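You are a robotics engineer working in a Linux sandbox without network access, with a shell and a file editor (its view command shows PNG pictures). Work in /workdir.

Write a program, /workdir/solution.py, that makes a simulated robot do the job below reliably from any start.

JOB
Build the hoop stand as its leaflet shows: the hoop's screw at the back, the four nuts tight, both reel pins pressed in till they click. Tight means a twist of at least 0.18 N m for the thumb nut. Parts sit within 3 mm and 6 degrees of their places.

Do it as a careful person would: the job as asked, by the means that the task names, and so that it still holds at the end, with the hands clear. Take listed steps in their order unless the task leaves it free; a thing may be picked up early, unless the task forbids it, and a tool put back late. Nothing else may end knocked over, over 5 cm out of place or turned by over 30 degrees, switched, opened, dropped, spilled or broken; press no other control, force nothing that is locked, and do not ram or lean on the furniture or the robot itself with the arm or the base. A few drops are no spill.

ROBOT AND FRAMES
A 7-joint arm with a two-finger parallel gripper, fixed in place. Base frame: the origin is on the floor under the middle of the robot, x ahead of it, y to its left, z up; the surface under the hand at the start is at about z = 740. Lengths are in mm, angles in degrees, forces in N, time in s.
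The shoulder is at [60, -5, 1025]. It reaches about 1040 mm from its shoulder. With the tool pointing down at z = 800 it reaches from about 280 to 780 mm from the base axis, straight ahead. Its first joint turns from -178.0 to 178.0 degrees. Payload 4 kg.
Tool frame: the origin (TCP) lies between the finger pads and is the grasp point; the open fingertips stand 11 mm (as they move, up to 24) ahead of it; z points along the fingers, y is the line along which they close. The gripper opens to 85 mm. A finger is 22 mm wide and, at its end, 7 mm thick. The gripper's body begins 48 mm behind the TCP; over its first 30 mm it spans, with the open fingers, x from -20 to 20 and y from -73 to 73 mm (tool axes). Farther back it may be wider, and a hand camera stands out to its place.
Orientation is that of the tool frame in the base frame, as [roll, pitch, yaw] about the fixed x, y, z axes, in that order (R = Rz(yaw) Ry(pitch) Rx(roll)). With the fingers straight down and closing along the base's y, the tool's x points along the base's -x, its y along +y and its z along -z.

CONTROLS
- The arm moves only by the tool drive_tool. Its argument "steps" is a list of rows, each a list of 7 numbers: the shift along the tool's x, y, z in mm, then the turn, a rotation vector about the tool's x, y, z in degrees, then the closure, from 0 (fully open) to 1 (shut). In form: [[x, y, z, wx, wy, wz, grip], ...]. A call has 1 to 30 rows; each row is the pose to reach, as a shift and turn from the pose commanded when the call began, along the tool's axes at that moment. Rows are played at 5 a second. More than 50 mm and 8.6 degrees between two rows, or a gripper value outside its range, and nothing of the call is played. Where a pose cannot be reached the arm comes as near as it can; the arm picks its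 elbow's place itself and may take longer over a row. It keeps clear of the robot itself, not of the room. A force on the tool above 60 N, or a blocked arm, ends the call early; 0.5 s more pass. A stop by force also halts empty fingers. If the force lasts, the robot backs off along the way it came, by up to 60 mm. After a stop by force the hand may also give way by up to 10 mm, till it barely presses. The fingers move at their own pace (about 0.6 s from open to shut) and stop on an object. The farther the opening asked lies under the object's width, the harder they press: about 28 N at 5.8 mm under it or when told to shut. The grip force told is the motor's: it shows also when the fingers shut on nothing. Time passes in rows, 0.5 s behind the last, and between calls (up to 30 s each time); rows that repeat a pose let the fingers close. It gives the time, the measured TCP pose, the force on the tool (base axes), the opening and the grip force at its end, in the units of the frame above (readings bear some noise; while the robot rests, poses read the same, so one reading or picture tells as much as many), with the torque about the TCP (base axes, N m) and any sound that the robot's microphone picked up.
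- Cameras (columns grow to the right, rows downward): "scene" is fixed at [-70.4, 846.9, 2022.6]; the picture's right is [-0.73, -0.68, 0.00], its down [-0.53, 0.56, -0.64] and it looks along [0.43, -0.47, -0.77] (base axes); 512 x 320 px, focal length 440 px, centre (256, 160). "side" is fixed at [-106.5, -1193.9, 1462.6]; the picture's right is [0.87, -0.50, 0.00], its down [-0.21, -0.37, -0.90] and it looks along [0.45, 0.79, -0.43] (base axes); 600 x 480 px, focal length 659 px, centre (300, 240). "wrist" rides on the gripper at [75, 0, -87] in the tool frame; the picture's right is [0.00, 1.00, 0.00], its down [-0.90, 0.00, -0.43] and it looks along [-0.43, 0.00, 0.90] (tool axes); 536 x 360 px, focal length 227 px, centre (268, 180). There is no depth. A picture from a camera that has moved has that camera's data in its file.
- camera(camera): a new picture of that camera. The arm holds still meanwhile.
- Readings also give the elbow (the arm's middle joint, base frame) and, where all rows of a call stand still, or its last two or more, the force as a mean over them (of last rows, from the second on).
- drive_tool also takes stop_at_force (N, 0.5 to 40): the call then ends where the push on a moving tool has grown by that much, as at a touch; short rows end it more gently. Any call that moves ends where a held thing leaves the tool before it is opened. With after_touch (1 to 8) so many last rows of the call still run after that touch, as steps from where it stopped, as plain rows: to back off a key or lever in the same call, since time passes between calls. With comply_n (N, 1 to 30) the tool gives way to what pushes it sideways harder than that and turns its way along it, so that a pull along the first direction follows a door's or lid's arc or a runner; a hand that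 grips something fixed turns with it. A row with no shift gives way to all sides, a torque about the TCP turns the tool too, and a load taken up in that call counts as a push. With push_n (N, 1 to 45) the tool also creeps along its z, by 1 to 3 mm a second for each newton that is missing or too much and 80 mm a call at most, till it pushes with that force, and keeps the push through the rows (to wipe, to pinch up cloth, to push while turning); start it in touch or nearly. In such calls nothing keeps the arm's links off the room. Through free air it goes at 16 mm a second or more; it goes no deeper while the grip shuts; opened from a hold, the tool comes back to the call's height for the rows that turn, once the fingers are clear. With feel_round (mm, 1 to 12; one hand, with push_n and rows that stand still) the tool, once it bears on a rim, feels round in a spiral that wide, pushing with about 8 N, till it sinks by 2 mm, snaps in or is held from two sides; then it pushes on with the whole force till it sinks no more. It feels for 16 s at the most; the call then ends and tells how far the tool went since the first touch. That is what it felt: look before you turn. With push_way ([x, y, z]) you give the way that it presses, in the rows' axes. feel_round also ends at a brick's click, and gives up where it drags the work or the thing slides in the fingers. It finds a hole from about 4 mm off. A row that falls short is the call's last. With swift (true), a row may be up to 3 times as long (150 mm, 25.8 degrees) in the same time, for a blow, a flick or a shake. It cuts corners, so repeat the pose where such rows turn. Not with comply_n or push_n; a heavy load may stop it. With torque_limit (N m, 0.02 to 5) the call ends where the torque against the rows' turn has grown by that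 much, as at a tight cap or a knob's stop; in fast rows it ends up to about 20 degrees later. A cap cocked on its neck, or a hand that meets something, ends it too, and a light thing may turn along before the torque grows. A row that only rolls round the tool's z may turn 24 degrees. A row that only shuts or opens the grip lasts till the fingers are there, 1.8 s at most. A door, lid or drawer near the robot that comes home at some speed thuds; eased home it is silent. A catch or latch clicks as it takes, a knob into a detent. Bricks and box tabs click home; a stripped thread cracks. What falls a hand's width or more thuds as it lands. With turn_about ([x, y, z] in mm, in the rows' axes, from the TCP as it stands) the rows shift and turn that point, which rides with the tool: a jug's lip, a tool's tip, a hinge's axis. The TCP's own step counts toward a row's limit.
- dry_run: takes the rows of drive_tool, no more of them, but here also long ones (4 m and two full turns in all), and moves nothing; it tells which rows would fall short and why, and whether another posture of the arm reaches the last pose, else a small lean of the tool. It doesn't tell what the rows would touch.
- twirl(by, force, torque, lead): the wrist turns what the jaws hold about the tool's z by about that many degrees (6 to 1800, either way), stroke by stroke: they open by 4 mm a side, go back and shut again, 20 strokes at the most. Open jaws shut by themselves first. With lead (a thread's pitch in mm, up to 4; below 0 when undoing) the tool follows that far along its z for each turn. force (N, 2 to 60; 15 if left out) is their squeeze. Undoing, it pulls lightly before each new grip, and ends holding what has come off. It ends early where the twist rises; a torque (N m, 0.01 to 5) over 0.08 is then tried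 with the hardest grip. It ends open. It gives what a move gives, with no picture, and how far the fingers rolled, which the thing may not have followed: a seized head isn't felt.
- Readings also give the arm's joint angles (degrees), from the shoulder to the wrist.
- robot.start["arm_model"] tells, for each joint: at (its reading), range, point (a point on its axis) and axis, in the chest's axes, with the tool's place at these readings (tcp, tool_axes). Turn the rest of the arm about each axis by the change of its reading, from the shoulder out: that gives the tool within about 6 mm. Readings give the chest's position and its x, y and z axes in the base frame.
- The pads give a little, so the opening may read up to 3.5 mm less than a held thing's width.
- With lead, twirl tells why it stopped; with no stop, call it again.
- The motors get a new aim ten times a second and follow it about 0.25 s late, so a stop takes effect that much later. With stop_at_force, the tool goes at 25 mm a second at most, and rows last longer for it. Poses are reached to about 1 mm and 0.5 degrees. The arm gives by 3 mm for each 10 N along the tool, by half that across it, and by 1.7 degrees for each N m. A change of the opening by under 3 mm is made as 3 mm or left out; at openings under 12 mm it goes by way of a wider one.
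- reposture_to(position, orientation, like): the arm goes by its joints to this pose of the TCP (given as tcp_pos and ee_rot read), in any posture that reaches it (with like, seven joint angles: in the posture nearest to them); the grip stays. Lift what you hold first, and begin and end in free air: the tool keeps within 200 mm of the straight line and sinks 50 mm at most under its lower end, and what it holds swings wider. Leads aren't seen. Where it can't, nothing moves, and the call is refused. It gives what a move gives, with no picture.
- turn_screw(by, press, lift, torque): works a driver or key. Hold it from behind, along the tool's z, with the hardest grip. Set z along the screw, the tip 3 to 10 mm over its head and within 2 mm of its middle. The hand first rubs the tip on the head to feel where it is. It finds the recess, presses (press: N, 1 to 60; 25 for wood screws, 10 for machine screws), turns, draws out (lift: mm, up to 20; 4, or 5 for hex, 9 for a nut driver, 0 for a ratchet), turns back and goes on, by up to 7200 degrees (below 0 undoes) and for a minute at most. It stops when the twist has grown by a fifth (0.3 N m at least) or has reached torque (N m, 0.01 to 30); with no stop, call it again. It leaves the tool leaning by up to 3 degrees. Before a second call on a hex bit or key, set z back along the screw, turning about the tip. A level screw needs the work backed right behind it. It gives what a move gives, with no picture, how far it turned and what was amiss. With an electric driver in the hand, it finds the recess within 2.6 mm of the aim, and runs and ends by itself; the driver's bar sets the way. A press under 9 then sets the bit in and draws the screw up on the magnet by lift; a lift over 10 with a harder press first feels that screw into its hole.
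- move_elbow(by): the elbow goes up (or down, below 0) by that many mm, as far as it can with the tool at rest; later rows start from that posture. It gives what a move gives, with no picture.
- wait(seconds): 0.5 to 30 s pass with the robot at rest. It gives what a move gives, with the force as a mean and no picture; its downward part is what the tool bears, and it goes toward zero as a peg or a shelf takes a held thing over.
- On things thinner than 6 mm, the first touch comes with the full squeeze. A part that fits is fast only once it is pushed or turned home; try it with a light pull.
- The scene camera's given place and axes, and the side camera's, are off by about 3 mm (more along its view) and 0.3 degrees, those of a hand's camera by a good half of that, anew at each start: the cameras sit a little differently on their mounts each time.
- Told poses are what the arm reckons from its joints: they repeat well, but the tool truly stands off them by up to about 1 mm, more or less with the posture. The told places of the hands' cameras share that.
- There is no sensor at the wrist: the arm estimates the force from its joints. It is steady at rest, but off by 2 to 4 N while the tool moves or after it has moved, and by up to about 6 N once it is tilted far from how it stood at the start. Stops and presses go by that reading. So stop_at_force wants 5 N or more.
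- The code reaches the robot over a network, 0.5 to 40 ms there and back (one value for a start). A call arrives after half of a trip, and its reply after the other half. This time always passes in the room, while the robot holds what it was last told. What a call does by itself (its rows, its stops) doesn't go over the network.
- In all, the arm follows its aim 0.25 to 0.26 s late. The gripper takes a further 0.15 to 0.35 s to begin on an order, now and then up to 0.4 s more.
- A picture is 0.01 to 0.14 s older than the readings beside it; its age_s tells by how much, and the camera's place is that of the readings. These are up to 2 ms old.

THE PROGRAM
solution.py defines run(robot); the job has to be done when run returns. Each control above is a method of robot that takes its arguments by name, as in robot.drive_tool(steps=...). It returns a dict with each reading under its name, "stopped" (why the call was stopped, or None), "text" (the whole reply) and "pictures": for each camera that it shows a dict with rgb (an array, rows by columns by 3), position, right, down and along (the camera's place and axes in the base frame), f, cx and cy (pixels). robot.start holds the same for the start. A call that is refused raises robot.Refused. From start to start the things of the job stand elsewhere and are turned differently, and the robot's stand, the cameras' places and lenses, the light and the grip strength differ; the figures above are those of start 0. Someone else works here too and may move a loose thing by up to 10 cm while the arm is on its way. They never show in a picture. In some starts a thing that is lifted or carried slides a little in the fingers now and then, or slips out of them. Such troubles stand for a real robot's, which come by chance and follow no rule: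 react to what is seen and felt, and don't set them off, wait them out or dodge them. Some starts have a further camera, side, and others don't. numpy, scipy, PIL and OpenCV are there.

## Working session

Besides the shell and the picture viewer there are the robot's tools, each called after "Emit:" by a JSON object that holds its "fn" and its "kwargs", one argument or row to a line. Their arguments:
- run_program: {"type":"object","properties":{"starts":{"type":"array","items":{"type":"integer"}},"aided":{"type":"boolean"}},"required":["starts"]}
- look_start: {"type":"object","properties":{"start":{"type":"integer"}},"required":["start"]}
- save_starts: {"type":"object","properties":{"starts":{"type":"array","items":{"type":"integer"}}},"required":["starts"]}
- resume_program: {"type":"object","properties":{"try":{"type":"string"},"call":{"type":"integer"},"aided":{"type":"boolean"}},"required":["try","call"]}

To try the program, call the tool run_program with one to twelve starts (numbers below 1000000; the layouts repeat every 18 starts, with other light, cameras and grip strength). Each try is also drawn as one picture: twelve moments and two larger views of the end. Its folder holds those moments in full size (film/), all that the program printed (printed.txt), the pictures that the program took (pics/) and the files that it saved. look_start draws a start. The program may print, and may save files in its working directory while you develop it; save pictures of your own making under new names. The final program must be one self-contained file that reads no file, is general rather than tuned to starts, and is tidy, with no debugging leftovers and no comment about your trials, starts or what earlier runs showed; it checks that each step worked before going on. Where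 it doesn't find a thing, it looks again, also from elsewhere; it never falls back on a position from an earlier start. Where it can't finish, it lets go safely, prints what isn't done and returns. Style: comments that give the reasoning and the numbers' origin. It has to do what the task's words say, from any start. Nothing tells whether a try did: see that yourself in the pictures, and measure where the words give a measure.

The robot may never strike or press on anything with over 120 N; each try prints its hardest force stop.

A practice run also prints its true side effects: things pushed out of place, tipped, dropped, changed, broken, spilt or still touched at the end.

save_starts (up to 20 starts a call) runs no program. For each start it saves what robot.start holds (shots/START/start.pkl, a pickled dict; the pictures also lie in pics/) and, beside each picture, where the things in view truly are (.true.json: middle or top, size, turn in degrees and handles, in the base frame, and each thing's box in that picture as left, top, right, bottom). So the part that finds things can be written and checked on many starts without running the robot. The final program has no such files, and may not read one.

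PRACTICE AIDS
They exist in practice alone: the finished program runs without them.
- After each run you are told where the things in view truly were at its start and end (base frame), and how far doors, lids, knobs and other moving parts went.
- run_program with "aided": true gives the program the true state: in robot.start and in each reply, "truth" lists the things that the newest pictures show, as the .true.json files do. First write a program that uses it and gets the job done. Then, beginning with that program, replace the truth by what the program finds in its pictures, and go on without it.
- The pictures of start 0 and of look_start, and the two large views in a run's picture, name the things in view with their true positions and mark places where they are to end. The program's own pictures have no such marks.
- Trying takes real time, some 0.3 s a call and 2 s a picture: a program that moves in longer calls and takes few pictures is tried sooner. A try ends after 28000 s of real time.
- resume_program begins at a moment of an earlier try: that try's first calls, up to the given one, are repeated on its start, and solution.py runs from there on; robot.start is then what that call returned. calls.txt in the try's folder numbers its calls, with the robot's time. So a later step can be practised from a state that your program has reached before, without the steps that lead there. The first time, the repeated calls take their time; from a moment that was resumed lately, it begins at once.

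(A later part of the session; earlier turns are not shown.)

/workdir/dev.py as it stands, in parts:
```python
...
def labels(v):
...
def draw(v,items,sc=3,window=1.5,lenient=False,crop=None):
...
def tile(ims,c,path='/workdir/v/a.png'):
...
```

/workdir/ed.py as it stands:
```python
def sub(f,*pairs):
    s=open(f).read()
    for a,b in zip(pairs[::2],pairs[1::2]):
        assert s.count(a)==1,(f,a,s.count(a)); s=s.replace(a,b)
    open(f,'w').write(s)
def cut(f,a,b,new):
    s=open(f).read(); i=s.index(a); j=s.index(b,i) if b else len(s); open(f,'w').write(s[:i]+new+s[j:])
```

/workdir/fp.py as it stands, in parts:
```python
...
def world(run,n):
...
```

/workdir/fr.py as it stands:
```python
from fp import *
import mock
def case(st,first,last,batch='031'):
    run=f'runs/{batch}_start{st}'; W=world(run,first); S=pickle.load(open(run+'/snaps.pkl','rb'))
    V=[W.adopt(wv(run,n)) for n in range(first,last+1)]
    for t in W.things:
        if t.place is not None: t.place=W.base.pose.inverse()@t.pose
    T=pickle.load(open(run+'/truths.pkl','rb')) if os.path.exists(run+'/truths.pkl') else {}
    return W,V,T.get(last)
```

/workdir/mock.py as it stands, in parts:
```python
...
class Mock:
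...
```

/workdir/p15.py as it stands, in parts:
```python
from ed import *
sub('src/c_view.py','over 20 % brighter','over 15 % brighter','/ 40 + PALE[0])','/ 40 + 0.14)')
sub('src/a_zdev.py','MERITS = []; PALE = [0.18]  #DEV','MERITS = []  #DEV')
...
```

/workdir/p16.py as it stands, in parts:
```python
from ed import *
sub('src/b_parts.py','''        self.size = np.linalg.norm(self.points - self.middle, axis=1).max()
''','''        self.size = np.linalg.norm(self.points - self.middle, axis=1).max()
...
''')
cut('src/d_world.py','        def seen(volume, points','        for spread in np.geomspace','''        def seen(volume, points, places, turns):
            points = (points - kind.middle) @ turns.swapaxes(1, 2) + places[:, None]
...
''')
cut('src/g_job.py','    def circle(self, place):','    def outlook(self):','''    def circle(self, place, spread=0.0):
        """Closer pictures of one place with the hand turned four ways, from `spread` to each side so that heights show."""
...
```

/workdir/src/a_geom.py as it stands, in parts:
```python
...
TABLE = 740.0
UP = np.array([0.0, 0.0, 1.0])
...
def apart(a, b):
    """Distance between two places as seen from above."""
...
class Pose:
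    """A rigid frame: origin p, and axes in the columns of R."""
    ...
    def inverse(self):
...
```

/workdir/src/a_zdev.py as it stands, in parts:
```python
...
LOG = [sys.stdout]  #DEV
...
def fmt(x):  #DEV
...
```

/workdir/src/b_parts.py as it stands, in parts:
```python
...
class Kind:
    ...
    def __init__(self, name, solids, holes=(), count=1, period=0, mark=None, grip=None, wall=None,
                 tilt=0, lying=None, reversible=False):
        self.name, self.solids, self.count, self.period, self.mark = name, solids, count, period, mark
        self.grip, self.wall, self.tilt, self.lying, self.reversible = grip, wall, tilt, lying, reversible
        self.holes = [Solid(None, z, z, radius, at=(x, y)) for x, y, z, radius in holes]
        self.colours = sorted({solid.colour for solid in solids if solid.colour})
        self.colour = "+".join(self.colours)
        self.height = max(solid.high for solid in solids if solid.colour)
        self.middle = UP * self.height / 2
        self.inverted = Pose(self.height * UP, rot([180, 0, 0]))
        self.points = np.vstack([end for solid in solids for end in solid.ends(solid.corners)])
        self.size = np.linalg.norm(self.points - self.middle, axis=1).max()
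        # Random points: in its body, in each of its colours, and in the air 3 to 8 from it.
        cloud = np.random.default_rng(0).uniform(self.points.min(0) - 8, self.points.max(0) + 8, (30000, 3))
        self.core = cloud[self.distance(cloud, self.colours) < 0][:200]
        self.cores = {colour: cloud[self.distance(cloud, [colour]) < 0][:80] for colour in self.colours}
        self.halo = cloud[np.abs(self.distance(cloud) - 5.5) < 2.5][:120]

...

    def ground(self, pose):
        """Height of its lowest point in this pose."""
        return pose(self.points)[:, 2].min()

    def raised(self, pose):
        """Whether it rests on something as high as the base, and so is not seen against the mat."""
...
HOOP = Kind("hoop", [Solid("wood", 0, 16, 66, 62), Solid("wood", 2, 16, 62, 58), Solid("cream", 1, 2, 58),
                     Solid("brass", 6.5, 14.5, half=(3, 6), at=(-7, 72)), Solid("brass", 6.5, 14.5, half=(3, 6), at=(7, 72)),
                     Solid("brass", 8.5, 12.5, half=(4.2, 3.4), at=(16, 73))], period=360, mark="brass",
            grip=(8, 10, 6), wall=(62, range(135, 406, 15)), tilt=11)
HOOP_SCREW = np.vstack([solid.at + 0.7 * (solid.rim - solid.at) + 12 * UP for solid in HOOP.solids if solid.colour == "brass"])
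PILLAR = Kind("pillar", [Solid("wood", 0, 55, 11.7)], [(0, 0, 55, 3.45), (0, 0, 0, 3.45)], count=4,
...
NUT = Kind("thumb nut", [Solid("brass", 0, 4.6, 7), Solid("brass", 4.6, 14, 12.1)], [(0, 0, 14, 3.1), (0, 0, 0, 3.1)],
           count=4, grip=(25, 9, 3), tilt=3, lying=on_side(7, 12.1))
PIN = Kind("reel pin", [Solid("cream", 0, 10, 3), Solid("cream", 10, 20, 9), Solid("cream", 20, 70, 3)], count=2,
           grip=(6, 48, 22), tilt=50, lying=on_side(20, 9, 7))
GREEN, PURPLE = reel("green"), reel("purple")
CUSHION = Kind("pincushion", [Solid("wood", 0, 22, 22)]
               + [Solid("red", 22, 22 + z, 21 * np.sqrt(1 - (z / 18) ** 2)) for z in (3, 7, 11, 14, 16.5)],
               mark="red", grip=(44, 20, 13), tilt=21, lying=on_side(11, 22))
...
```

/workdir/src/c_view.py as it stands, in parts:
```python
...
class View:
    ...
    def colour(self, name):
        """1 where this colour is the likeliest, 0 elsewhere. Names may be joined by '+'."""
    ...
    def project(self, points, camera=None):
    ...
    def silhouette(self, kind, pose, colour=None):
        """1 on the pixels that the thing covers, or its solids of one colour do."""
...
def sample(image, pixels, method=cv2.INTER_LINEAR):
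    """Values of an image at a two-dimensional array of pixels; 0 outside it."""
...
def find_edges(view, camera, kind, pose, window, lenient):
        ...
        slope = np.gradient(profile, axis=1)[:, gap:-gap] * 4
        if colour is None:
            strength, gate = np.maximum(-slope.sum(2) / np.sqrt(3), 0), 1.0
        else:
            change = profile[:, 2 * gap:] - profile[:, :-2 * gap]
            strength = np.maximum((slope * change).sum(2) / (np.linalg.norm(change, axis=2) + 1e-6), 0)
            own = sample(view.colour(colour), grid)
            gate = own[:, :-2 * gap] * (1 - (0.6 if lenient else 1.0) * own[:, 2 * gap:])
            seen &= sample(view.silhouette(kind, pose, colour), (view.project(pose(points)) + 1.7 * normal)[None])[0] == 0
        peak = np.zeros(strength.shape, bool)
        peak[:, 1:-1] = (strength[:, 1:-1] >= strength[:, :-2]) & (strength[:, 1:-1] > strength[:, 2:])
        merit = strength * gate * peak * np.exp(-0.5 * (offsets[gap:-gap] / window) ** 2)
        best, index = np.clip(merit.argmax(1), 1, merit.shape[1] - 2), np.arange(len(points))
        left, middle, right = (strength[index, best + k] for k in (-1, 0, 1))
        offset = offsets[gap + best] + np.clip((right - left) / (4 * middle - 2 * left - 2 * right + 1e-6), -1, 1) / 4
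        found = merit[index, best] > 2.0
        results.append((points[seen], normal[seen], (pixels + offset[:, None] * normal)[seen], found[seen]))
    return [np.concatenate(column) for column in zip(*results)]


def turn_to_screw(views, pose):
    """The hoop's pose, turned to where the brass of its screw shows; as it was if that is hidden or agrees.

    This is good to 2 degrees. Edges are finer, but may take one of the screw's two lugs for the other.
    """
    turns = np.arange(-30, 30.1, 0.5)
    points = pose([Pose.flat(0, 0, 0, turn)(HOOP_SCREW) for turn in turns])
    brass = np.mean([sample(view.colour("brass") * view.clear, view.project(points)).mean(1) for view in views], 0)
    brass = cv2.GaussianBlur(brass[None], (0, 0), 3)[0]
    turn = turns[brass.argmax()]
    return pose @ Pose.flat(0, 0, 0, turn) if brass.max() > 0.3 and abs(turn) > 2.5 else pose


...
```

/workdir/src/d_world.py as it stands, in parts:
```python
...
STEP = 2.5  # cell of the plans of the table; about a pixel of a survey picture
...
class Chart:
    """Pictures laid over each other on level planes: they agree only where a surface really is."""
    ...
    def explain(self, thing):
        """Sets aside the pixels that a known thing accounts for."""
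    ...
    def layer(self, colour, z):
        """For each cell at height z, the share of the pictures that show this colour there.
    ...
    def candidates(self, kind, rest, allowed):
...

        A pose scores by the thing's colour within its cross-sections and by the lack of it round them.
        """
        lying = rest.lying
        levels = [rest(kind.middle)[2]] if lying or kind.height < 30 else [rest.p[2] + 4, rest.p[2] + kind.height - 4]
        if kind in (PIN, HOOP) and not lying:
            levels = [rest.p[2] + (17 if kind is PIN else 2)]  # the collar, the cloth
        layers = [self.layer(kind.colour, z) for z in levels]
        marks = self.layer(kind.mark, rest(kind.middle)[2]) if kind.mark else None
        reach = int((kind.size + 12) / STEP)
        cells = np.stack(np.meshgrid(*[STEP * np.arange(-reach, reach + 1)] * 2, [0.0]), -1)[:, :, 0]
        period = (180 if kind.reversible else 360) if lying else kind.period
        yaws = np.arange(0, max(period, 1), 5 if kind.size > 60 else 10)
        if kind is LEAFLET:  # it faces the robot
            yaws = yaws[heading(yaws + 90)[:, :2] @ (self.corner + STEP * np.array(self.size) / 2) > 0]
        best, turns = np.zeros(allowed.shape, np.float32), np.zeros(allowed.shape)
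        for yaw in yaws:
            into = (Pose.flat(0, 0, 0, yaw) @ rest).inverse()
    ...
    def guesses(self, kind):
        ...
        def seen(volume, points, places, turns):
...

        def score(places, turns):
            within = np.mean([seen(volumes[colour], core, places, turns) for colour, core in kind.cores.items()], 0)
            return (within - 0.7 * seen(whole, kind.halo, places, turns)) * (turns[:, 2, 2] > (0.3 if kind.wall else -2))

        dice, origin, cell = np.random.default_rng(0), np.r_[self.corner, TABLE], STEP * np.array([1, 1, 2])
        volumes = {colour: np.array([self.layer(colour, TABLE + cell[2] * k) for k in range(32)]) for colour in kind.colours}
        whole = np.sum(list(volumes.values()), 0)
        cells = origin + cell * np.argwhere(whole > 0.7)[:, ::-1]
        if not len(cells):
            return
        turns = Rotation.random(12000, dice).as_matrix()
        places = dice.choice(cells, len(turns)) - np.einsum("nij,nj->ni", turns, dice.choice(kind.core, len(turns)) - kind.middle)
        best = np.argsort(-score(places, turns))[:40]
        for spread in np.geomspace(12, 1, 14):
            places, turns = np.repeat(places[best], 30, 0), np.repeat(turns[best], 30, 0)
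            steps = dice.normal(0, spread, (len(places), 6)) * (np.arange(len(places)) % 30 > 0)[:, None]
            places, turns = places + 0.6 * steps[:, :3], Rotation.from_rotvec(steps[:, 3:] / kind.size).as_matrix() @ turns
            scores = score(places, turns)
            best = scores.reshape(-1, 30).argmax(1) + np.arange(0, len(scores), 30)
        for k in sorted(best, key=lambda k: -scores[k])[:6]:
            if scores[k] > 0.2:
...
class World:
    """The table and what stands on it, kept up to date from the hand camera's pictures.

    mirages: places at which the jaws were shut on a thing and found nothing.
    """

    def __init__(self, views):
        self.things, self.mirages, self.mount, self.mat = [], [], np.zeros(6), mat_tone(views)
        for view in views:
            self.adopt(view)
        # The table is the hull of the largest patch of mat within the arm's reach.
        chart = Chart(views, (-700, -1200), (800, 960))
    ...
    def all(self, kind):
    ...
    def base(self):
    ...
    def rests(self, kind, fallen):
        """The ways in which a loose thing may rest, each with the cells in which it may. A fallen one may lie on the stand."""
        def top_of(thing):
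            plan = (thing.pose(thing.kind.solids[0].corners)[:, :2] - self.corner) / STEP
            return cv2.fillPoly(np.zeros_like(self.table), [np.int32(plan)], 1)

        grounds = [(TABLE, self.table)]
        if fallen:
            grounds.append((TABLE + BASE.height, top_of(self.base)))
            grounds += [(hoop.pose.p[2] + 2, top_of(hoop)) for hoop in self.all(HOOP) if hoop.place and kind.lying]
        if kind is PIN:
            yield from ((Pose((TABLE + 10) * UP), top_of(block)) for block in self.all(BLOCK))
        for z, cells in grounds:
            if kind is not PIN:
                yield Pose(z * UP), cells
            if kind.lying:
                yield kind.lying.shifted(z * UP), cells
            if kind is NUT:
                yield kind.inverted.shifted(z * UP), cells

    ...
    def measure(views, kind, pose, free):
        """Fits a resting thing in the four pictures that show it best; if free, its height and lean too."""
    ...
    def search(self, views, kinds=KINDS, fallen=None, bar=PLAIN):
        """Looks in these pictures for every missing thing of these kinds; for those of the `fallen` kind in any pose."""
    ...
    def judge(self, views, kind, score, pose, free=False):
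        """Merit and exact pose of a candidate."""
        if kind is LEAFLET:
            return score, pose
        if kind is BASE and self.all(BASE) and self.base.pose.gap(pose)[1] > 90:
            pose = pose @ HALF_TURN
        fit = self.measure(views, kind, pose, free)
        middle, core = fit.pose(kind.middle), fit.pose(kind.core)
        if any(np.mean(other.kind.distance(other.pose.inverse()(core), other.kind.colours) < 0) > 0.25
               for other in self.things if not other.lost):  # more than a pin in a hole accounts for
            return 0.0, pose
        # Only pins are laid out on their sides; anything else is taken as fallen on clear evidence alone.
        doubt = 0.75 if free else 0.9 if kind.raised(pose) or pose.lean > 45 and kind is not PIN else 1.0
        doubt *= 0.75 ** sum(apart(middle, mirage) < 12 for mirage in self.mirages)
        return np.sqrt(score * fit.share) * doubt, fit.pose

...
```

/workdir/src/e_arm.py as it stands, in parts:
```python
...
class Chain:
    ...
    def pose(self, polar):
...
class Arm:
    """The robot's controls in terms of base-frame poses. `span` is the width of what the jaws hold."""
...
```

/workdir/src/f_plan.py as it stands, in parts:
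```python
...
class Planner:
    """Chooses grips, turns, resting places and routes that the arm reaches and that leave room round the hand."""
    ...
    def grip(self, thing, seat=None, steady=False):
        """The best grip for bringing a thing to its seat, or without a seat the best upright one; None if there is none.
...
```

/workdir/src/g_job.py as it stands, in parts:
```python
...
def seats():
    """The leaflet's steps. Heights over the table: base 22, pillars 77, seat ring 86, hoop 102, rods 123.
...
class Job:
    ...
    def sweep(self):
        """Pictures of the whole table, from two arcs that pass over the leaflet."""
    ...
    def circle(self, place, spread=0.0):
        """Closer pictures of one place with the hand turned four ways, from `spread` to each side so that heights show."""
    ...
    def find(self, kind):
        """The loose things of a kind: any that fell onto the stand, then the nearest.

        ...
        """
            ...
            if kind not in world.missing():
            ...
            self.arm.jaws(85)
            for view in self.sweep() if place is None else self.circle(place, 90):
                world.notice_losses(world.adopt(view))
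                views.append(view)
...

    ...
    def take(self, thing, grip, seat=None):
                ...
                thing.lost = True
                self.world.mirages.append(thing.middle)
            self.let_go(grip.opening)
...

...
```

```bash
cd /workdir; cat > fr1.py <<'EOF'
from fr import *
import resource
ims=[]
for st,a,b,k,word in [(300,54,57,HOOP,'embro'),(306,48,51,HOOP,'embro'),(310,38,41,HOOP,'embro'),(301,105,108,GREEN,'green'),(302,89,92,GREEN,'green'),(308,160,163,PIN,'reel pin')]:
    W,V,T=case(st,a,b); t=[x for x in T if word in x['name']][0]
    for v in V:
        im=np.uint8(np.clip(v.rgb,0,255)); c=v.project(t['centre']); sc=1.4 if k is HOOP else 2.5
        im=cv2.resize(im,None,fx=sc,fy=sc,interpolation=cv2.INTER_CUBIC); im=cv2.getRectSubPix(im,(260,260),tuple(map(float,c*sc))); cv2.putText(im,str(st),(3,15),0,.5,(255,255,0),1); ims.append(im)
tile([ims[i] for r in range(4) for i in range(r,24,4)],6)
W,V,T=case(310,38,62); t0=time.time(); W.search(V,fallen=HOOP); print(time.time()-t0, resource.getrusage(0).ru_maxrss/1e3)
EOF
OMP_NUM_THREADS=1 python fr1.py
```

```text
0 found hoop [0.0, 0.1, 0.37, 0.2] <570.0 -160.1 762.0 y-71.0 l0.0>
6.13945198059082 734.388
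```

View /workdir/v/a.png

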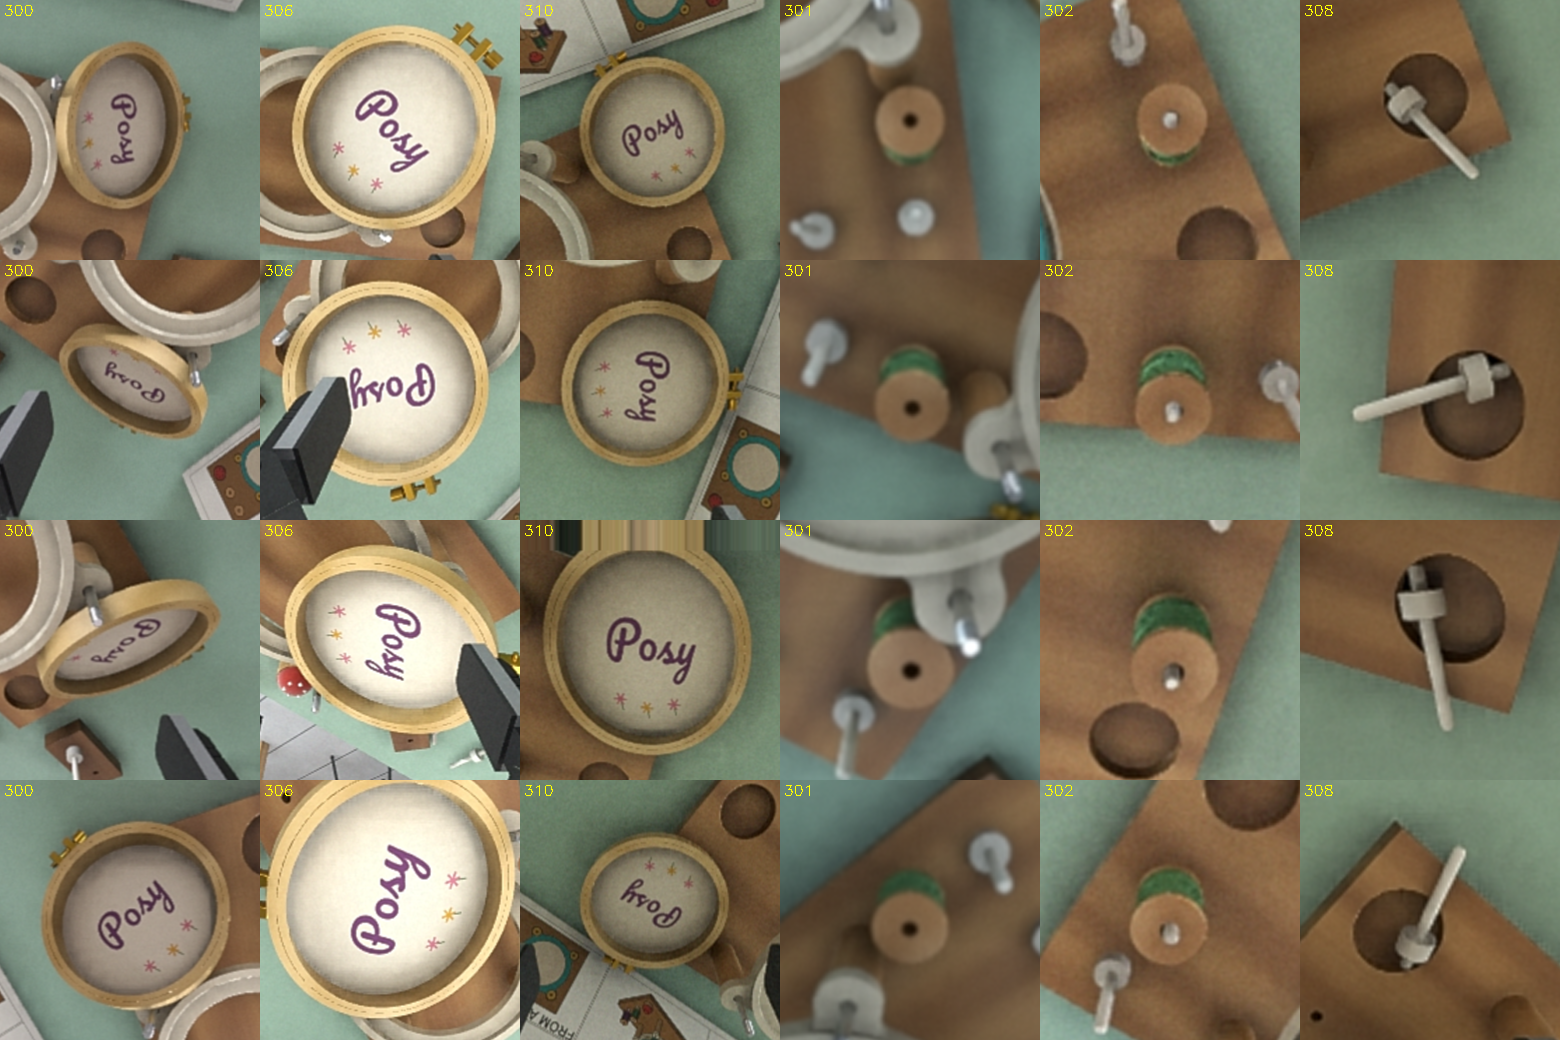

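```bash
cd /workdir; cat > fr2.py <<'EOF'
from fr import *
import sys
LOG[0]=None
oj=World.judge; REC=[]
def judge(s,views,kind,score,pose,free=False):
    m,p=oj(s,views,kind,score,pose,free); f=s.measure(views,kind,pose,free); REC.append((m,free,score,f.share,f.count,f.pose,pose)); return m,p
World.judge=judge
CASES=[(300,54,57,HOOP,'embro'),(306,48,51,HOOP,'embro'),(310,38,41,HOOP,'embro'),(301,105,108,GREEN,'green'),(302,89,92,GREEN,'green'),(311,127,130,PURPLE,'purple'),(308,160,163,PIN,'reel pin')]
ims=[]
for st,a,b,k,word in CASES:
    W,V,T=case(st,a,b); t=[x for x in T if word in x['name']][0]; REC.clear(); W.search(V,[k],fallen=k)
    print(st,t['centre'],t['tilt'],t['yaw'])
    for r in sorted(REC,key=lambda r:-r[2])[:6]: print('   m%.2f'%r[0],'free' if r[1] else 'rest','sc%.2f sh%.2f n%d'%r[2:5],fmt(r[5](k.middle)),'l%.0f y%.0f'%(r[5].lean,r[5].yaw),'from',fmt(r[6](k.middle)),'l%.0f'%r[6].lean)
    for v in V[1:3]:
        c=v.project(t['centre']); sc=1.4 if k is HOOP else 2.5
        ims.append(cv2.getRectSubPix(cv2.resize(labels(v),None,fx=sc,fy=sc,interpolation=cv2.INTER_NEAREST),(220,220),tuple(map(float,c*sc))))
tile(ims[0::2]+ims[1::2],7)
EOF
OMP_NUM_THREADS=1 python fr2.py
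```

```text
300 [622.0, 62.0, 801.0] 32 -152.0
   m0.24 rest sc0.39 sh0.19 n266 [619.74 66.20 770.00] l0 y-143 from [617.50 62.50 770.00] l0
   m0.00 rest sc0.31 sh0.08 n105 [614.96 57.93 748.00] l0 y-144 from [612.50 52.50 748.00] l0
   m0.18 rest sc0.31 sh0.13 n184 [655.38 78.45 770.00] l0 y-175 from [660.00 77.50 770.00] l0
   m0.00 rest sc0.25 sh0.04 n52 [658.95 71.37 748.00] l0 y179 from [660.00 72.50 748.00] l0
306 [511.0, -11.0, 858.0] 23 -128.0
   m0.15 rest sc0.28 sh0.09 n119 [569.36 -92.54 770.00] l0 y-51 from [572.50 -92.50 770.00] l0
   m0.13 rest sc0.25 sh0.09 n100 [526.33 -86.74 770.00] l0 y-91 from [527.50 -87.50 770.00] l0
   m0.00 rest sc0.24 sh0.03 n38 [540.74 -93.56 748.00] l0 y-110 from [540.00 -95.00 748.00] l0
   m0.00 rest sc0.21 sh0.04 n48 [581.85 -99.51 748.00] l0 y-42 from [587.50 -97.50 748.00] l0
310 [573.0, -152.0, 770.0] 0 -77.0
   m0.35 rest sc0.21 sh0.69 n935 [567.12 -152.85 770.00] l0 y-3 from [575.00 -150.00 770.00] l0
301 [536.0, 1.0, 783.0] 0 -86.0
   m0.00 free sc0.32 sh0.11 n44 [469.26 18.36 755.22] l87 y8 from [465.37 15.06 754.96] l90
   m0.00 free sc0.31 sh0.07 n31 [469.84 16.11 756.00] l92 y8 from [464.28 12.82 755.42] l94
   m0.12 free sc0.30 sh0.08 n35 [471.60 -9.63 771.95] l177 y-21 from [467.61 -9.43 762.56] l176
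   m0.00 free sc0.28 sh0.09 n33 [449.34 119.73 757.63] l82 y-10 from [450.48 119.32 756.91] l80
   m0.00 free sc0.27 sh0.07 n30 [471.60 3.08 753.76] l101 y-167 from [468.75 2.77 752.43] l96
   m0.00 free sc0.27 sh0.09 n39 [461.56 81.81 763.46] l173 y144 from [460.92 83.41 761.98] l174
302 [584.0, 258.0, 793.0] 0 151.0
   m0.25 rest sc0.39 sh0.21 n86 [589.67 253.96 778.00] l90 y114 from [592.50 255.00 778.00] l90
   m0.30 rest sc0.35 sh0.31 n138 [585.26 258.15 783.00] l0 y0 from [587.50 257.50 783.00] l0
   m0.00 free sc0.28 sh0.17 n78 [544.42 177.74 763.23] l165 y53 from [545.72 176.78 764.36] l166
   m0.00 rest sc0.28 sh0.07 n31 [594.61 258.21 756.00] l90 y53 from [592.50 257.50 756.00] l90
   m0.00 free sc0.28 sh0.14 n63 [544.88 177.61 764.70] l165 y57 from [545.38 177.01 763.85] l165
   m0.00 free sc0.28 sh0.15 n62 [533.19 177.96 753.85] l104 y58 from [533.67 177.54 752.14] l97
311 [528.0, 150.0, 793.0] 0 -96.0
   m0.23 rest sc0.52 sh0.13 n54 [529.85 150.15 778.00] l90 y143 from [527.50 150.00 778.00] l90
   m0.34 rest sc0.48 sh0.29 n127 [528.10 151.36 783.00] l0 y0 from [527.50 150.00 783.00] l0
   m0.00 rest sc0.41 sh0.09 n37 [537.31 156.12 756.00] l90 y-1 from [537.50 155.00 756.00] l90
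   m0.00 rest sc0.38 sh0.11 n44 [527.42 140.14 756.00] l90 y111 from [527.50 140.00 756.00] l90
   m0.17 rest sc0.37 sh0.09 n38 [527.47 162.45 778.00] l90 y115 from [530.00 165.00 778.00] l90
   m0.00 rest sc0.33 sh0.15 n68 [528.76 150.31 761.00] l0 y0 from [530.00 147.50 761.00] l0
308 [511.0, 256.0, 764.0] 79 -57.0
   m0.61 rest sc0.91 sh0.51 n184 [511.78 255.78 769.17] l97 y-112 from [512.41 256.01 769.17] l97
   m0.00 free sc0.79 sh0.87 n311 [511.48 255.73 765.75] l77 y-16 from [512.72 255.81 767.87] l89
   m0.00 free sc0.78 sh0.88 n315 [511.48 255.73 765.79] l76 y-17 from [512.41 256.12 766.94] l76
   m0.00 free sc0.78 sh0.89 n318 [511.49 255.75 765.72] l77 y-18 from [512.04 256.13 764.24] l86
   m0.00 free sc0.78 sh0.89 n317 [511.49 255.78 765.71] l76 y167 from [510.38 256.03 761.10] l62
   m0.00 free sc0.77 sh0.88 n315 [511.48 255.76 765.75] l77 y163 from [510.53 256.19 765.23] l76
```

View /workdir/v/a.png

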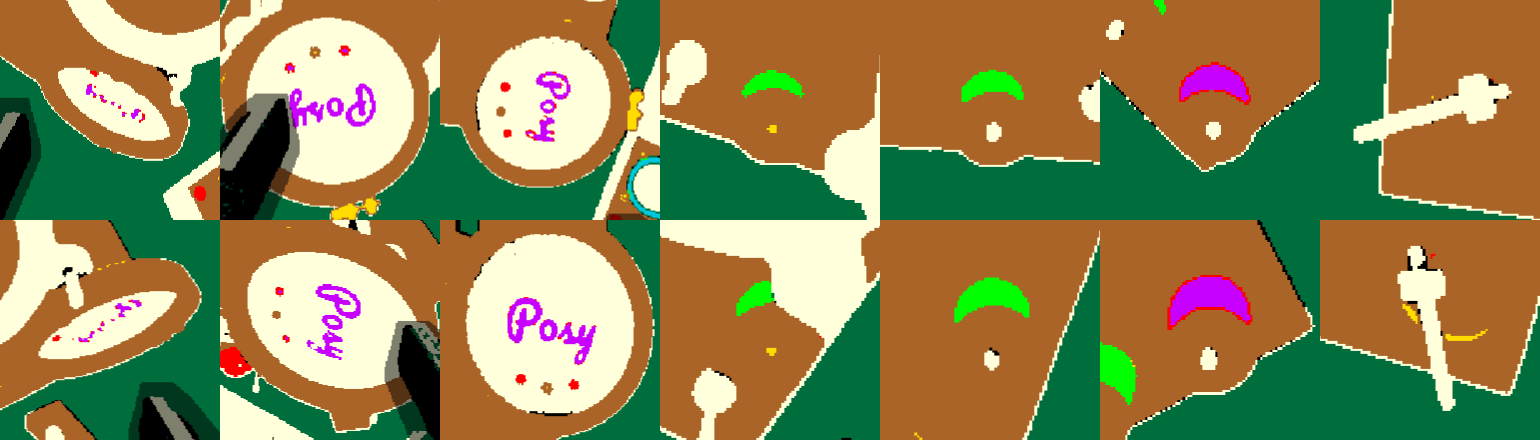

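```bash
cd /workdir; cat > fr3.py <<'EOF'
from fr import *
LOG[0]=None; ims=[]
for st,a,b,k,word in [(301,105,108,GREEN,'green'),(302,89,92,GREEN,'green'),(311,127,130,PURPLE,'purple')]:
    W,V,T=case(st,a,b); t=[x for x in T if word in x['name']][0]
    ch=Chart(V,W.corner,W.size)
    for x in W.things:
        if not x.lost: ch.explain(x)
    P=Pose(np.array(t['centre'])-k.middle); f=W.measure(V,k,P,False); print(st,f.share,f.count,f.pose.p-P.p)
    c=np.int32(np.round((P.p[:2]-W.corner)/STEP))
    for col,z in ((k.colour,4),(k.colour,38),(k.mark,21),(k.mark,8)): print('   ',col,z,ch.layer(col,P.p[2]+z)[c[1]-4:c[1]+5,c[0]-4:c[0]+5].mean())
    for v,u in zip(V,ch.unexplained):
        im=draw(v,[(k,f.pose)],sc=2.5,lenient=True); m=cv2.resize(u*v.colour('wood'),None,fx=2.5,fy=2.5,interpolation=cv2.INTER_NEAREST)>0; im[m]=im[m]*[.6,.6,1]+[0,0,90]
        ims.append(cv2.getRectSubPix(im,(280,280),tuple(map(float,v.project(t['centre'])*2.5))))
tile(ims,4)
EOF
OMP_NUM_THREADS=1 python fr3.py; grep -E ' (refit green|look|TROUBLE|grip) ' runs/031_start301/log.txt | awk '$1>1100' | head -12 | cut -c1-200
```

```text
301 0.4343891402714932 192 [0.52 0.5  0.  ]
    green+wood 4 0.79706424
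    green+wood 38 0.9044908
    green 21 0.012971081
    green 8 0.04404727
302 0.38202247191011235 170 [1.01 0.14 0.  ]
    green+wood 4 0.6443448
    green+wood 38 0.58888793
    green 21 0.023227047
    green 8 0.18026817
311 0.40857787810383744 181 [0.16 1.17 0.  ]
    purple+wood 4 0.8201877
    purple+wood 38 0.7151919
    purple 21 0.06940709
    purple 8 0.24982366
1230 look 148 [536.60 1.10 870.90]
1230   refit green reel 0.37 41 [0.04 -0.01 0.00] 0.00
1230 TROUBLE the green reel is not where it was
1369 look 170 [535.80 1.70 871.60]
1369   refit green reel 0.39 43 [0.04 -0.14 0.00] 0.00
1369 TROUBLE the green reel is not where it was
1440 look 183 [536.30 2.00 870.00]
1440   refit green reel 0.36 40 [-0.12 -0.09 0.00] 0.00
1440 TROUBLE the green reel is not where it was
1583 look 205 [536.70 1.40 871.50]
1583   refit green reel 0.33 37 [-0.33 -0.13 0.00] 0.00
1583 TROUBLE the green reel is not where it was
```

View /workdir/v/a.png

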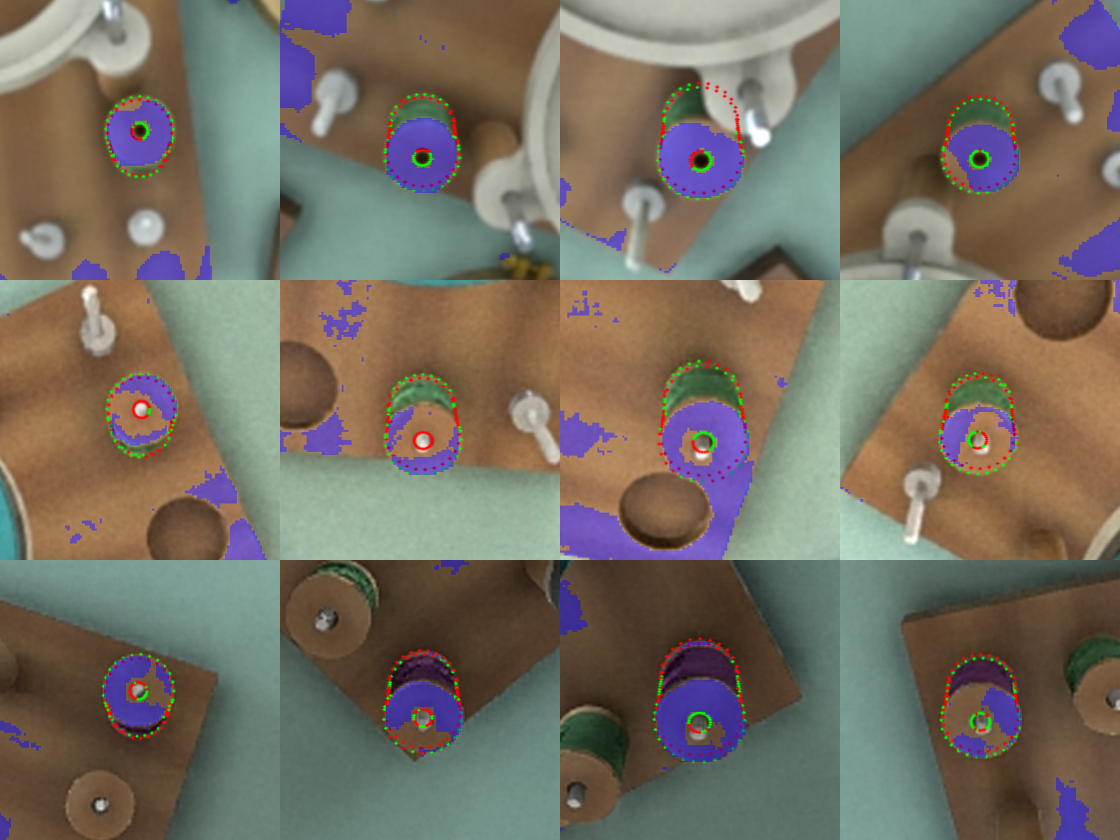

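```bash
cd /workdir; cp -r src old/src_031; cat > p17.py <<'EOF'
from ed import *
cut('src/b_parts.py','        # Random points: in its body','    def ground(self','''        # Random points in its body and in the air 3 to 8 from it. sign: a colour, and where it shows and doesn't.
        self.cloud = np.random.default_rng(0).uniform(self.points.min(0) - 8, self.points.max(0) + 8, (30000, 3))
        self.core = self.inside(self.colours)
        self.sign = self.colour, self.core, self.cloud[np.abs(self.distance(self.cloud) - 5.5) < 2.5][:120]

    def distance(self, points, colours=None):
        return np.min([solid.distance(points) for solid in self.solids if colours is None or solid.colour in colours], 0)

    def inside(self, colours):
        return self.cloud[self.distance(self.cloud, colours) < 0][:100]

    def contains(self, points):
        """Whether each point is in its body and not in line with one of its holes."""
        return np.all([self.distance(points, self.colours) < 0]
                      + [np.hypot(*(points - hole.at).T[:2]) > hole.radius for hole in self.holes], 0)

''')
sub('src/b_parts.py','HOOP_SCREW = np','HOOP.sign = "cream", HOOP.inside(["cream"]), HOOP.inside(["wood"])  # its rim is lost against the board, its cloth is not\nHOOP_SCREW = np')
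sub('src/c_view.py','''            seen &= sample(view.silhouette(kind, pose, colour), (view.project(pose(points)) + 1.7 * normal)[None])[0] == 0
''','''            seen &= sample(view.silhouette(kind, pose, colour), (view.project(pose(points)) + 1.7 * normal)[None])[0] == 0
            if kind.reversible and kind.mark:  # a reel's floss and flanges hide each other's rims
                rays = (eye - points) / np.linalg.norm(eye - points, axis=1)[:, None]
                seen &= kind.distance(points + rays * np.arange(2, 50, 3)[:, None, None]).min(0) > -0.4
''','def turn_to_screw(views, pose):','def turn_to_screw(views, pose, within=30):','np.arange(-30, 30.1, 0.5)','np.arange(-within, within + 0.1, 0.5)')
sub('src/d_world.py','''        marks = self.layer(kind.mark, rest(kind.middle)[2]) if kind.mark else None
''','''        if kind.mark:  # from above, a reel's floss shows only near its foot
            marks = np.maximum(*(self.layer(kind.mark, rest(kind.middle)[2] - share * kind.height) for share in (0, 0.3)))
''')
cut('src/d_world.py','        def score(places, turns):','        best = np.argsort(-score','''        def score(places, turns):
            fit = seen(whole, core, places, turns) - 0.7 * seen(whole, halo, places, turns)
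            if kind.mark and not kind.wall:
                fit *= np.minimum(seen(marks, kind.inside([kind.mark]), places, turns) / 0.1, 1)
            return fit * (turns[:, 2, 2] > (0.3 if kind.wall else -2))

        colour, core, halo = kind.sign
        dice, origin, cell = np.random.default_rng(0), np.r_[self.corner, TABLE], STEP * np.array([1, 1, 2])
        whole, marks = (name and np.array([self.layer(name, TABLE + cell[2] * k) for k in range(32)]) for name in (colour, kind.mark))
        cells = origin + cell * np.argwhere(whole > 0.7)[:, ::-1]
        if not len(cells):
            return
        turns = Rotation.random(12000, dice).as_matrix()
        places = dice.choice(cells, len(turns)) - np.einsum("nij,nj->ni", turns, dice.choice(core, len(turns)) - kind.middle)
''')
sub('src/d_world.py','''        if kind is PIN:
            yield from ((Pose((TABLE + 10)''','''            sockets = np.zeros_like(self.table)
            for seat in seats():  # it may have dropped right into a place for its kind
                if seat.kind is kind:
                    cv2.circle(sockets, np.int32((self.base.pose(seat.pose.p)[:2] - self.corner) / STEP + 0.5).tolist(), 2, 1, -1)
                    height = seat.pose.p[2]
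            yield Pose((TABLE + height) * UP), sockets
        if kind is PIN:
            yield from ((Pose((TABLE + 10)''',
'''        fit = self.measure(views, kind, pose, free)
        middle, core = fit.pose(kind.middle), fit.pose(kind.core)
        if any(np.mean(other.kind.distance(other.pose.inverse()(core), other.kind.colours) < 0) > 0.25
               for other in self.things if not other.lost):  # more than a pin in a hole accounts for
''','''        fit = self.measure(views, kind, pose, free)
        if kind is HOOP and (free or kind.raised(pose)):  # it was found by its cloth, which tells nothing of its turn
            fit = self.measure(views, kind, turn_to_screw(views, fit.pose, 180), free)
        middle, core = fit.pose(kind.middle), fit.pose(kind.core)
        if any(other.kind.contains(other.pose.inverse()(core)).mean() > 0.2 for other in self.things if not other.lost):
''','doubt = 0.75 if free','doubt = 0.8 if free',
'doubt *= 0.75 ** sum(apart(middle, mirage) < 12 for mirage in self.mirages)',
'doubt *= 0.75 ** sum(apart(middle, mirage(kind.middle)) < 12 and abs(fit.pose.R[:, 2] @ mirage.R[:, 2]) > 0.98\n                             for mirage in self.mirages)',
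'mirages: places at which the jaws were shut on a thing and found nothing.','mirages: poses at which the jaws were shut on a thing and found nothing.')
sub('src/g_job.py','self.world.mirages.append(thing.middle)','self.world.mirages.append(thing.pose)',
'''            for view in self.sweep() if place is None else self.circle(place, 90):
''','''            del views[4:]  # the first, close pictures may hold a faint likeness that proves the best
            for view in self.sweep() if place is None else self.circle(place, 90):
''')
EOF
python p17.py; OMP_NUM_THREADS=1 python fr2.py
```

```text
300 [622.0, 62.0, 801.0] 32 -152.0
   m0.38 free sc0.80 sh0.32 n490 [617.80 60.48 804.54] l39 y156 from [620.09 66.06 812.90] l40
   m0.40 free sc0.80 sh0.30 n460 [618.93 59.80 803.35] l39 y152 from [619.18 65.98 812.48] l40
   m0.38 free sc0.80 sh0.30 n451 [619.06 60.44 803.96] l39 y154 from [620.54 65.24 810.85] l40
   m0.60 free sc0.80 sh0.69 n1032 [619.09 66.61 804.13] l33 y135 from [618.10 62.76 803.45] l37
   m0.45 free sc0.79 sh0.35 n532 [617.95 61.80 807.08] l40 y-168 from [620.90 62.88 806.79] l40
   m0.60 free sc0.78 sh0.70 n1032 [619.08 66.62 804.14] l33 y-37 from [620.50 65.14 802.95] l34
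306 [511.0, -11.0, 858.0] 23 -128.0
   m0.64 free sc0.74 sh0.81 n985 [507.00 -8.24 855.75] l23 y-178 from [504.89 -8.01 862.10] l23
   m0.64 free sc0.74 sh0.66 n846 [506.91 -7.90 856.73] l24 y-21 from [506.66 -5.07 863.24] l34
   m0.64 free sc0.74 sh0.46 n590 [506.55 -6.59 859.09] l26 y-17 from [506.68 -3.70 862.35] l35
   m0.27 free sc0.74 sh0.16 n212 [514.05 -54.33 848.79] l65 y-80 from [514.80 -53.53 849.82] l65
   m0.25 free sc0.72 sh0.14 n176 [530.24 -35.20 866.35] l46 y42 from [532.19 -35.71 864.57] l47
   m0.31 free sc0.72 sh0.17 n206 [509.67 -16.09 884.35] l21 y153 from [510.76 -17.59 884.71] l23
310 [573.0, -152.0, 770.0] 0 -77.0
   m0.66 free sc0.89 sh0.69 n930 [567.11 -152.86 770.31] l0 y37 from [568.95 -154.11 764.90] l2
   m0.66 free sc0.89 sh0.69 n922 [567.14 -152.83 770.27] l0 y50 from [571.23 -154.65 766.35] l7
   m0.66 free sc0.89 sh0.69 n924 [567.13 -152.84 770.28] l0 y39 from [567.22 -153.93 765.42] l4
   m0.66 free sc0.89 sh0.69 n930 [567.14 -152.85 770.27] l0 y30 from [566.74 -151.41 767.00] l11
   m0.65 free sc0.88 sh0.70 n940 [567.13 -152.86 770.30] l0 y-145 from [570.44 -153.56 763.80] l6
   m0.65 free sc0.87 sh0.69 n929 [567.12 -152.87 770.27] l0 y86 from [569.98 -154.31 765.26] l5
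301 [536.0, 1.0, 783.0] 0 -86.0
   m0.00 free sc0.39 sh0.12 n45 [542.61 -6.19 769.42] l123 y-126 from [542.46 -1.93 760.22] l112
   m0.35 free sc0.39 sh0.50 n187 [536.58 1.54 782.89] l180 y156 from [539.61 -1.82 762.77] l175
   m0.00 free sc0.39 sh0.13 n43 [543.07 -2.02 769.50] l112 y-118 from [543.39 -0.54 759.11] l108
   m0.00 free sc0.39 sh0.12 n44 [542.83 -5.68 769.85] l122 y-130 from [542.03 -2.12 761.48] l112
   m0.40 rest sc0.39 sh0.51 n194 [536.51 1.51 783.00] l0 y0 from [537.50 2.50 783.00] l0
   m0.35 free sc0.38 sh0.50 n188 [536.59 1.57 782.92] l179 y149 from [540.53 -1.49 763.96] l170
302 [584.0, 258.0, 793.0] 0 151.0
   m0.28 free sc0.50 sh0.24 n87 [590.49 258.72 785.91] l67 y-95 from [589.46 260.79 788.04] l70
   m0.28 free sc0.50 sh0.25 n82 [589.88 257.71 784.42] l69 y-105 from [590.05 258.65 783.73] l74
   m0.28 free sc0.49 sh0.25 n81 [590.44 257.32 785.26] l67 y-109 from [589.33 258.60 786.23] l71
   m0.29 free sc0.49 sh0.26 n86 [590.80 256.69 783.97] l113 y-117 from [590.22 257.90 782.44] l108
   m0.28 free sc0.49 sh0.25 n91 [585.49 255.58 795.10] l122 y171 from [586.93 255.58 794.53] l118
   m0.28 free sc0.49 sh0.25 n84 [590.80 257.28 785.43] l114 y-110 from [589.15 258.28 785.94] l111
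311 [528.0, 150.0, 793.0] 0 -96.0
   m0.24 free sc0.60 sh0.16 n55 [528.09 150.30 789.51] l80 y145 from [529.08 151.36 803.60] l84
   m0.23 free sc0.60 sh0.14 n47 [530.29 152.61 791.85] l85 y141 from [529.55 151.09 802.61] l85
   m0.25 free sc0.60 sh0.16 n53 [528.16 150.29 789.47] l81 y137 from [529.67 150.42 802.07] l85
   m0.25 free sc0.60 sh0.17 n59 [527.52 151.43 789.45] l101 y-23 from [527.37 151.10 797.21] l103
   m0.25 free sc0.60 sh0.16 n58 [529.43 150.63 789.66] l77 y141 from [530.54 151.29 794.31] l74
   m0.25 free sc0.60 sh0.16 n54 [527.83 151.34 788.23] l93 y-28 from [528.20 151.71 793.44] l92
308 [511.0, 256.0, 764.0] 79 -57.0
   m0.61 rest sc0.91 sh0.51 n184 [511.78 255.78 769.17] l97 y-112 from [512.41 256.01 769.17] l97
   m0.67 free sc0.79 sh0.89 n317 [511.48 255.74 765.76] l77 y-17 from [512.12 255.87 765.50] l83
   m0.67 free sc0.79 sh0.88 n316 [511.47 255.72 765.72] l77 y-17 from [512.23 254.94 765.88] l94
   m0.67 free sc0.79 sh0.88 n316 [511.48 255.74 765.80] l77 y-16 from [512.49 256.06 767.58] l77
   m0.67 free sc0.79 sh0.89 n316 [511.48 255.72 765.72] l77 y-14 from [512.17 255.57 766.19] l91
   m0.67 free sc0.78 sh0.89 n316 [511.49 255.76 765.76] l77 y-14 from [512.10 256.17 765.48] l77
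```

```bash
cd /workdir; cat > fr2.py <<'EOF'
from fr import *
import sys
LOG[0]=None
oj=World.judge; REC=[]
def judge(s,views,kind,score,pose,free=False):
    m,p=oj(s,views,kind,score,pose,free); REC.append((m,free,score,p)); return m,p
World.judge=judge
CASES=[(300,54,57,HOOP,'embro'),(306,48,51,HOOP,'embro'),(310,38,41,HOOP,'embro'),(301,105,108,GREEN,'green'),(302,89,92,GREEN,'green'),(311,127,130,PURPLE,'purple'),(308,160,163,PIN,'reel pin')]
for st,word,k,t0 in ((302,'pincushion',CUSHION,1030),(307,'thumb',NUT,353),(308,'thumb',NUT,848),(309,'thumb',NUT,638)):
    l=[l.split() for l in open(f'runs/031_start{st}/log.txt') if ' find ' in l and int(l.split()[0])>t0][0]; CASES.append((st,int(l[-2])-int(l[-1])+1,int(l[-2]),k,word))
ims=[]
for st,a,b,k,word in CASES:
    W,V,T=case(st,a,b); th=[t for t in W.all(k) if t.lost][0]; REC.clear(); t0=time.time(); W.search(V,[k],fallen=k); t0=time.time()-t0
    t=min([x for x in T if word in x['name']],key=lambda x:apart(x['centre'],th.middle))
    print(st,k.name,t['centre'],t['tilt'],t['yaw'],'%.0fs'%t0)
    for r in sorted(REC,key=lambda r:-r[0])[:3]: print('   m%.2f'%r[0],'free' if r[1] else 'rest','sc%.2f'%r[2],fmt(r[3](k.middle+[0,6*(k is HOOP),0])),'l%.0f y%.0f'%(r[3].lean,r[3].yaw))
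    if not th.lost:
        P=Planner(Arm(mock.Mock(st%18)),W); g=P.grip(th,[s for s in seats() if s.kind is k][0]); print('      grip',g and (g.pose.p,g.tilt,g.width,g.opening,round(g.crowding,1),round(g.slant),round(g.skew)))
EOF
OMP_NUM_THREADS=1 python fr2.py
```

```text
300 hoop [622.0, 62.0, 801.0] 32 -152.0 5s
   m0.60 free sc0.80 [614.55 63.42 801.90] l33 y135
   m0.60 free sc0.78 [622.89 70.44 806.79] l33 y-36
   m0.45 free sc0.79 [620.28 57.74 805.75] l40 y-169
      grip (array([675.58,  41.  , 821.7 ]), 25, 8, 28, np.float64(0.4), 10, 7)
306 hoop [511.0, -11.0, 858.0] 23 -128.0 5s
   m0.64 free sc0.74 [511.50 -11.45 858.10] l23 y-128
   m0.64 free sc0.74 [511.50 -11.45 858.10] l23 y-128
   m0.64 free sc0.74 [511.50 -11.45 858.10] l23 y-128
      grip (array([540.63,  44.09, 875.7 ]), 20, 8, 28, np.float64(0.3), 6, 5)
310 hoop [573.0, -152.0, 770.0] 0 -77.0 5s
   m0.66 free sc0.89 [572.94 -151.54 770.41] l0 y-77
   m0.66 free sc0.89 [572.94 -151.54 770.41] l0 y-77
   m0.66 free sc0.89 [572.94 -151.54 770.41] l0 y-77
      grip (array([ 564.56, -214.8 ,  793.74]), 0, 8, 28, np.float64(0.3), 0, 0)
301 green reel [536.0, 1.0, 783.0] 0 -86.0 2s
   m0.40 rest sc0.39 [536.51 1.51 783.00] l0 y0
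   m0.35 free sc0.39 [536.58 1.54 782.89] l180 y156
   m0.35 free sc0.38 [536.59 1.57 782.92] l179 y149
      grip (array([536.51,   1.51, 805.98]), 0, 32, 52, np.float64(0.3), 0, 0)
302 green reel [584.0, 258.0, 793.0] 0 151.0 4s
   m0.37 rest sc0.39 [585.01 258.15 793.00] l0 y0
   m0.33 rest sc0.36 [585.25 258.20 783.00] l0 y0
   m0.29 free sc0.49 [590.80 256.69 783.97] l113 y-117
311 purple reel [528.0, 150.0, 793.0] 0 -96.0 3s
   m0.45 rest sc0.53 [528.16 151.17 793.00] l0 y0
   m0.36 rest sc0.50 [528.11 151.36 783.00] l0 y0
   m0.25 rest sc0.53 [529.84 150.32 778.00] l90 y141
      grip (array([528.16, 151.17, 815.98]), 0, 32, 52, np.float64(0.2), 0, 0)
308 reel pin [511.0, 256.0, 764.0] 79 -57.0 3s
   m0.67 free sc0.79 [511.48 255.72 765.72] l77 y-14
   m0.67 free sc0.79 [511.48 255.74 765.76] l77 y-17
   m0.67 free sc0.78 [511.49 255.76 765.76] l77 y-14
      grip None
302 pincushion [543.0, 208.0, 771.0] 0 84.0 5s
   m0.47 rest sc0.69 [543.34 208.42 771.25] l0 y0
   m0.46 rest sc0.68 [542.34 209.70 781.25] l0 y0
   m0.45 rest sc0.78 [543.50 208.37 784.00] l90 y-2
      grip (array([547.45, 209.52, 789.87]), -20, 44, 64, np.float64(0.2), 20, 0)
307 thumb nut [517.0, 101.0, 864.0] 0 -28.0 2s
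   m0.75 rest sc0.80 [517.75 101.04 864.00] l0 y0
   m0.48 free sc0.71 [518.34 102.83 869.27] l141 y139
   m0.48 free sc0.70 [518.25 101.64 868.43] l167 y145
      grip (array([517.75, 101.04, 884.56]), 0, 25, 45, np.float64(0.3), 0, 0)
308 thumb nut [408.0, 408.0, 864.0] 0 -95.0 3s
   m0.67 rest sc0.62 [408.35 408.22 864.00] l0 y0
   m0.47 free sc0.62 [404.68 406.41 866.48] l99 y-66
   m0.47 free sc0.62 [404.59 406.29 866.68] l100 y-66
      grip (array([408.35, 408.22, 884.56]), 0, 25, 45, np.float64(0.3), 0, 0)
309 thumb nut [445.0, 0.0, 864.0] 0 160.0 2s
   m0.75 rest sc0.79 [444.92 -0.29 864.00] l0 y0
   m0.47 free sc0.72 [442.24 -3.35 865.95] l94 y132
   m0.47 free sc0.73 [442.61 -0.68 868.17] l131 y-93
      grip (array([444.92,  -0.29, 884.56]), 0, 25, 45, np.float64(0.3), 0, 0)
```

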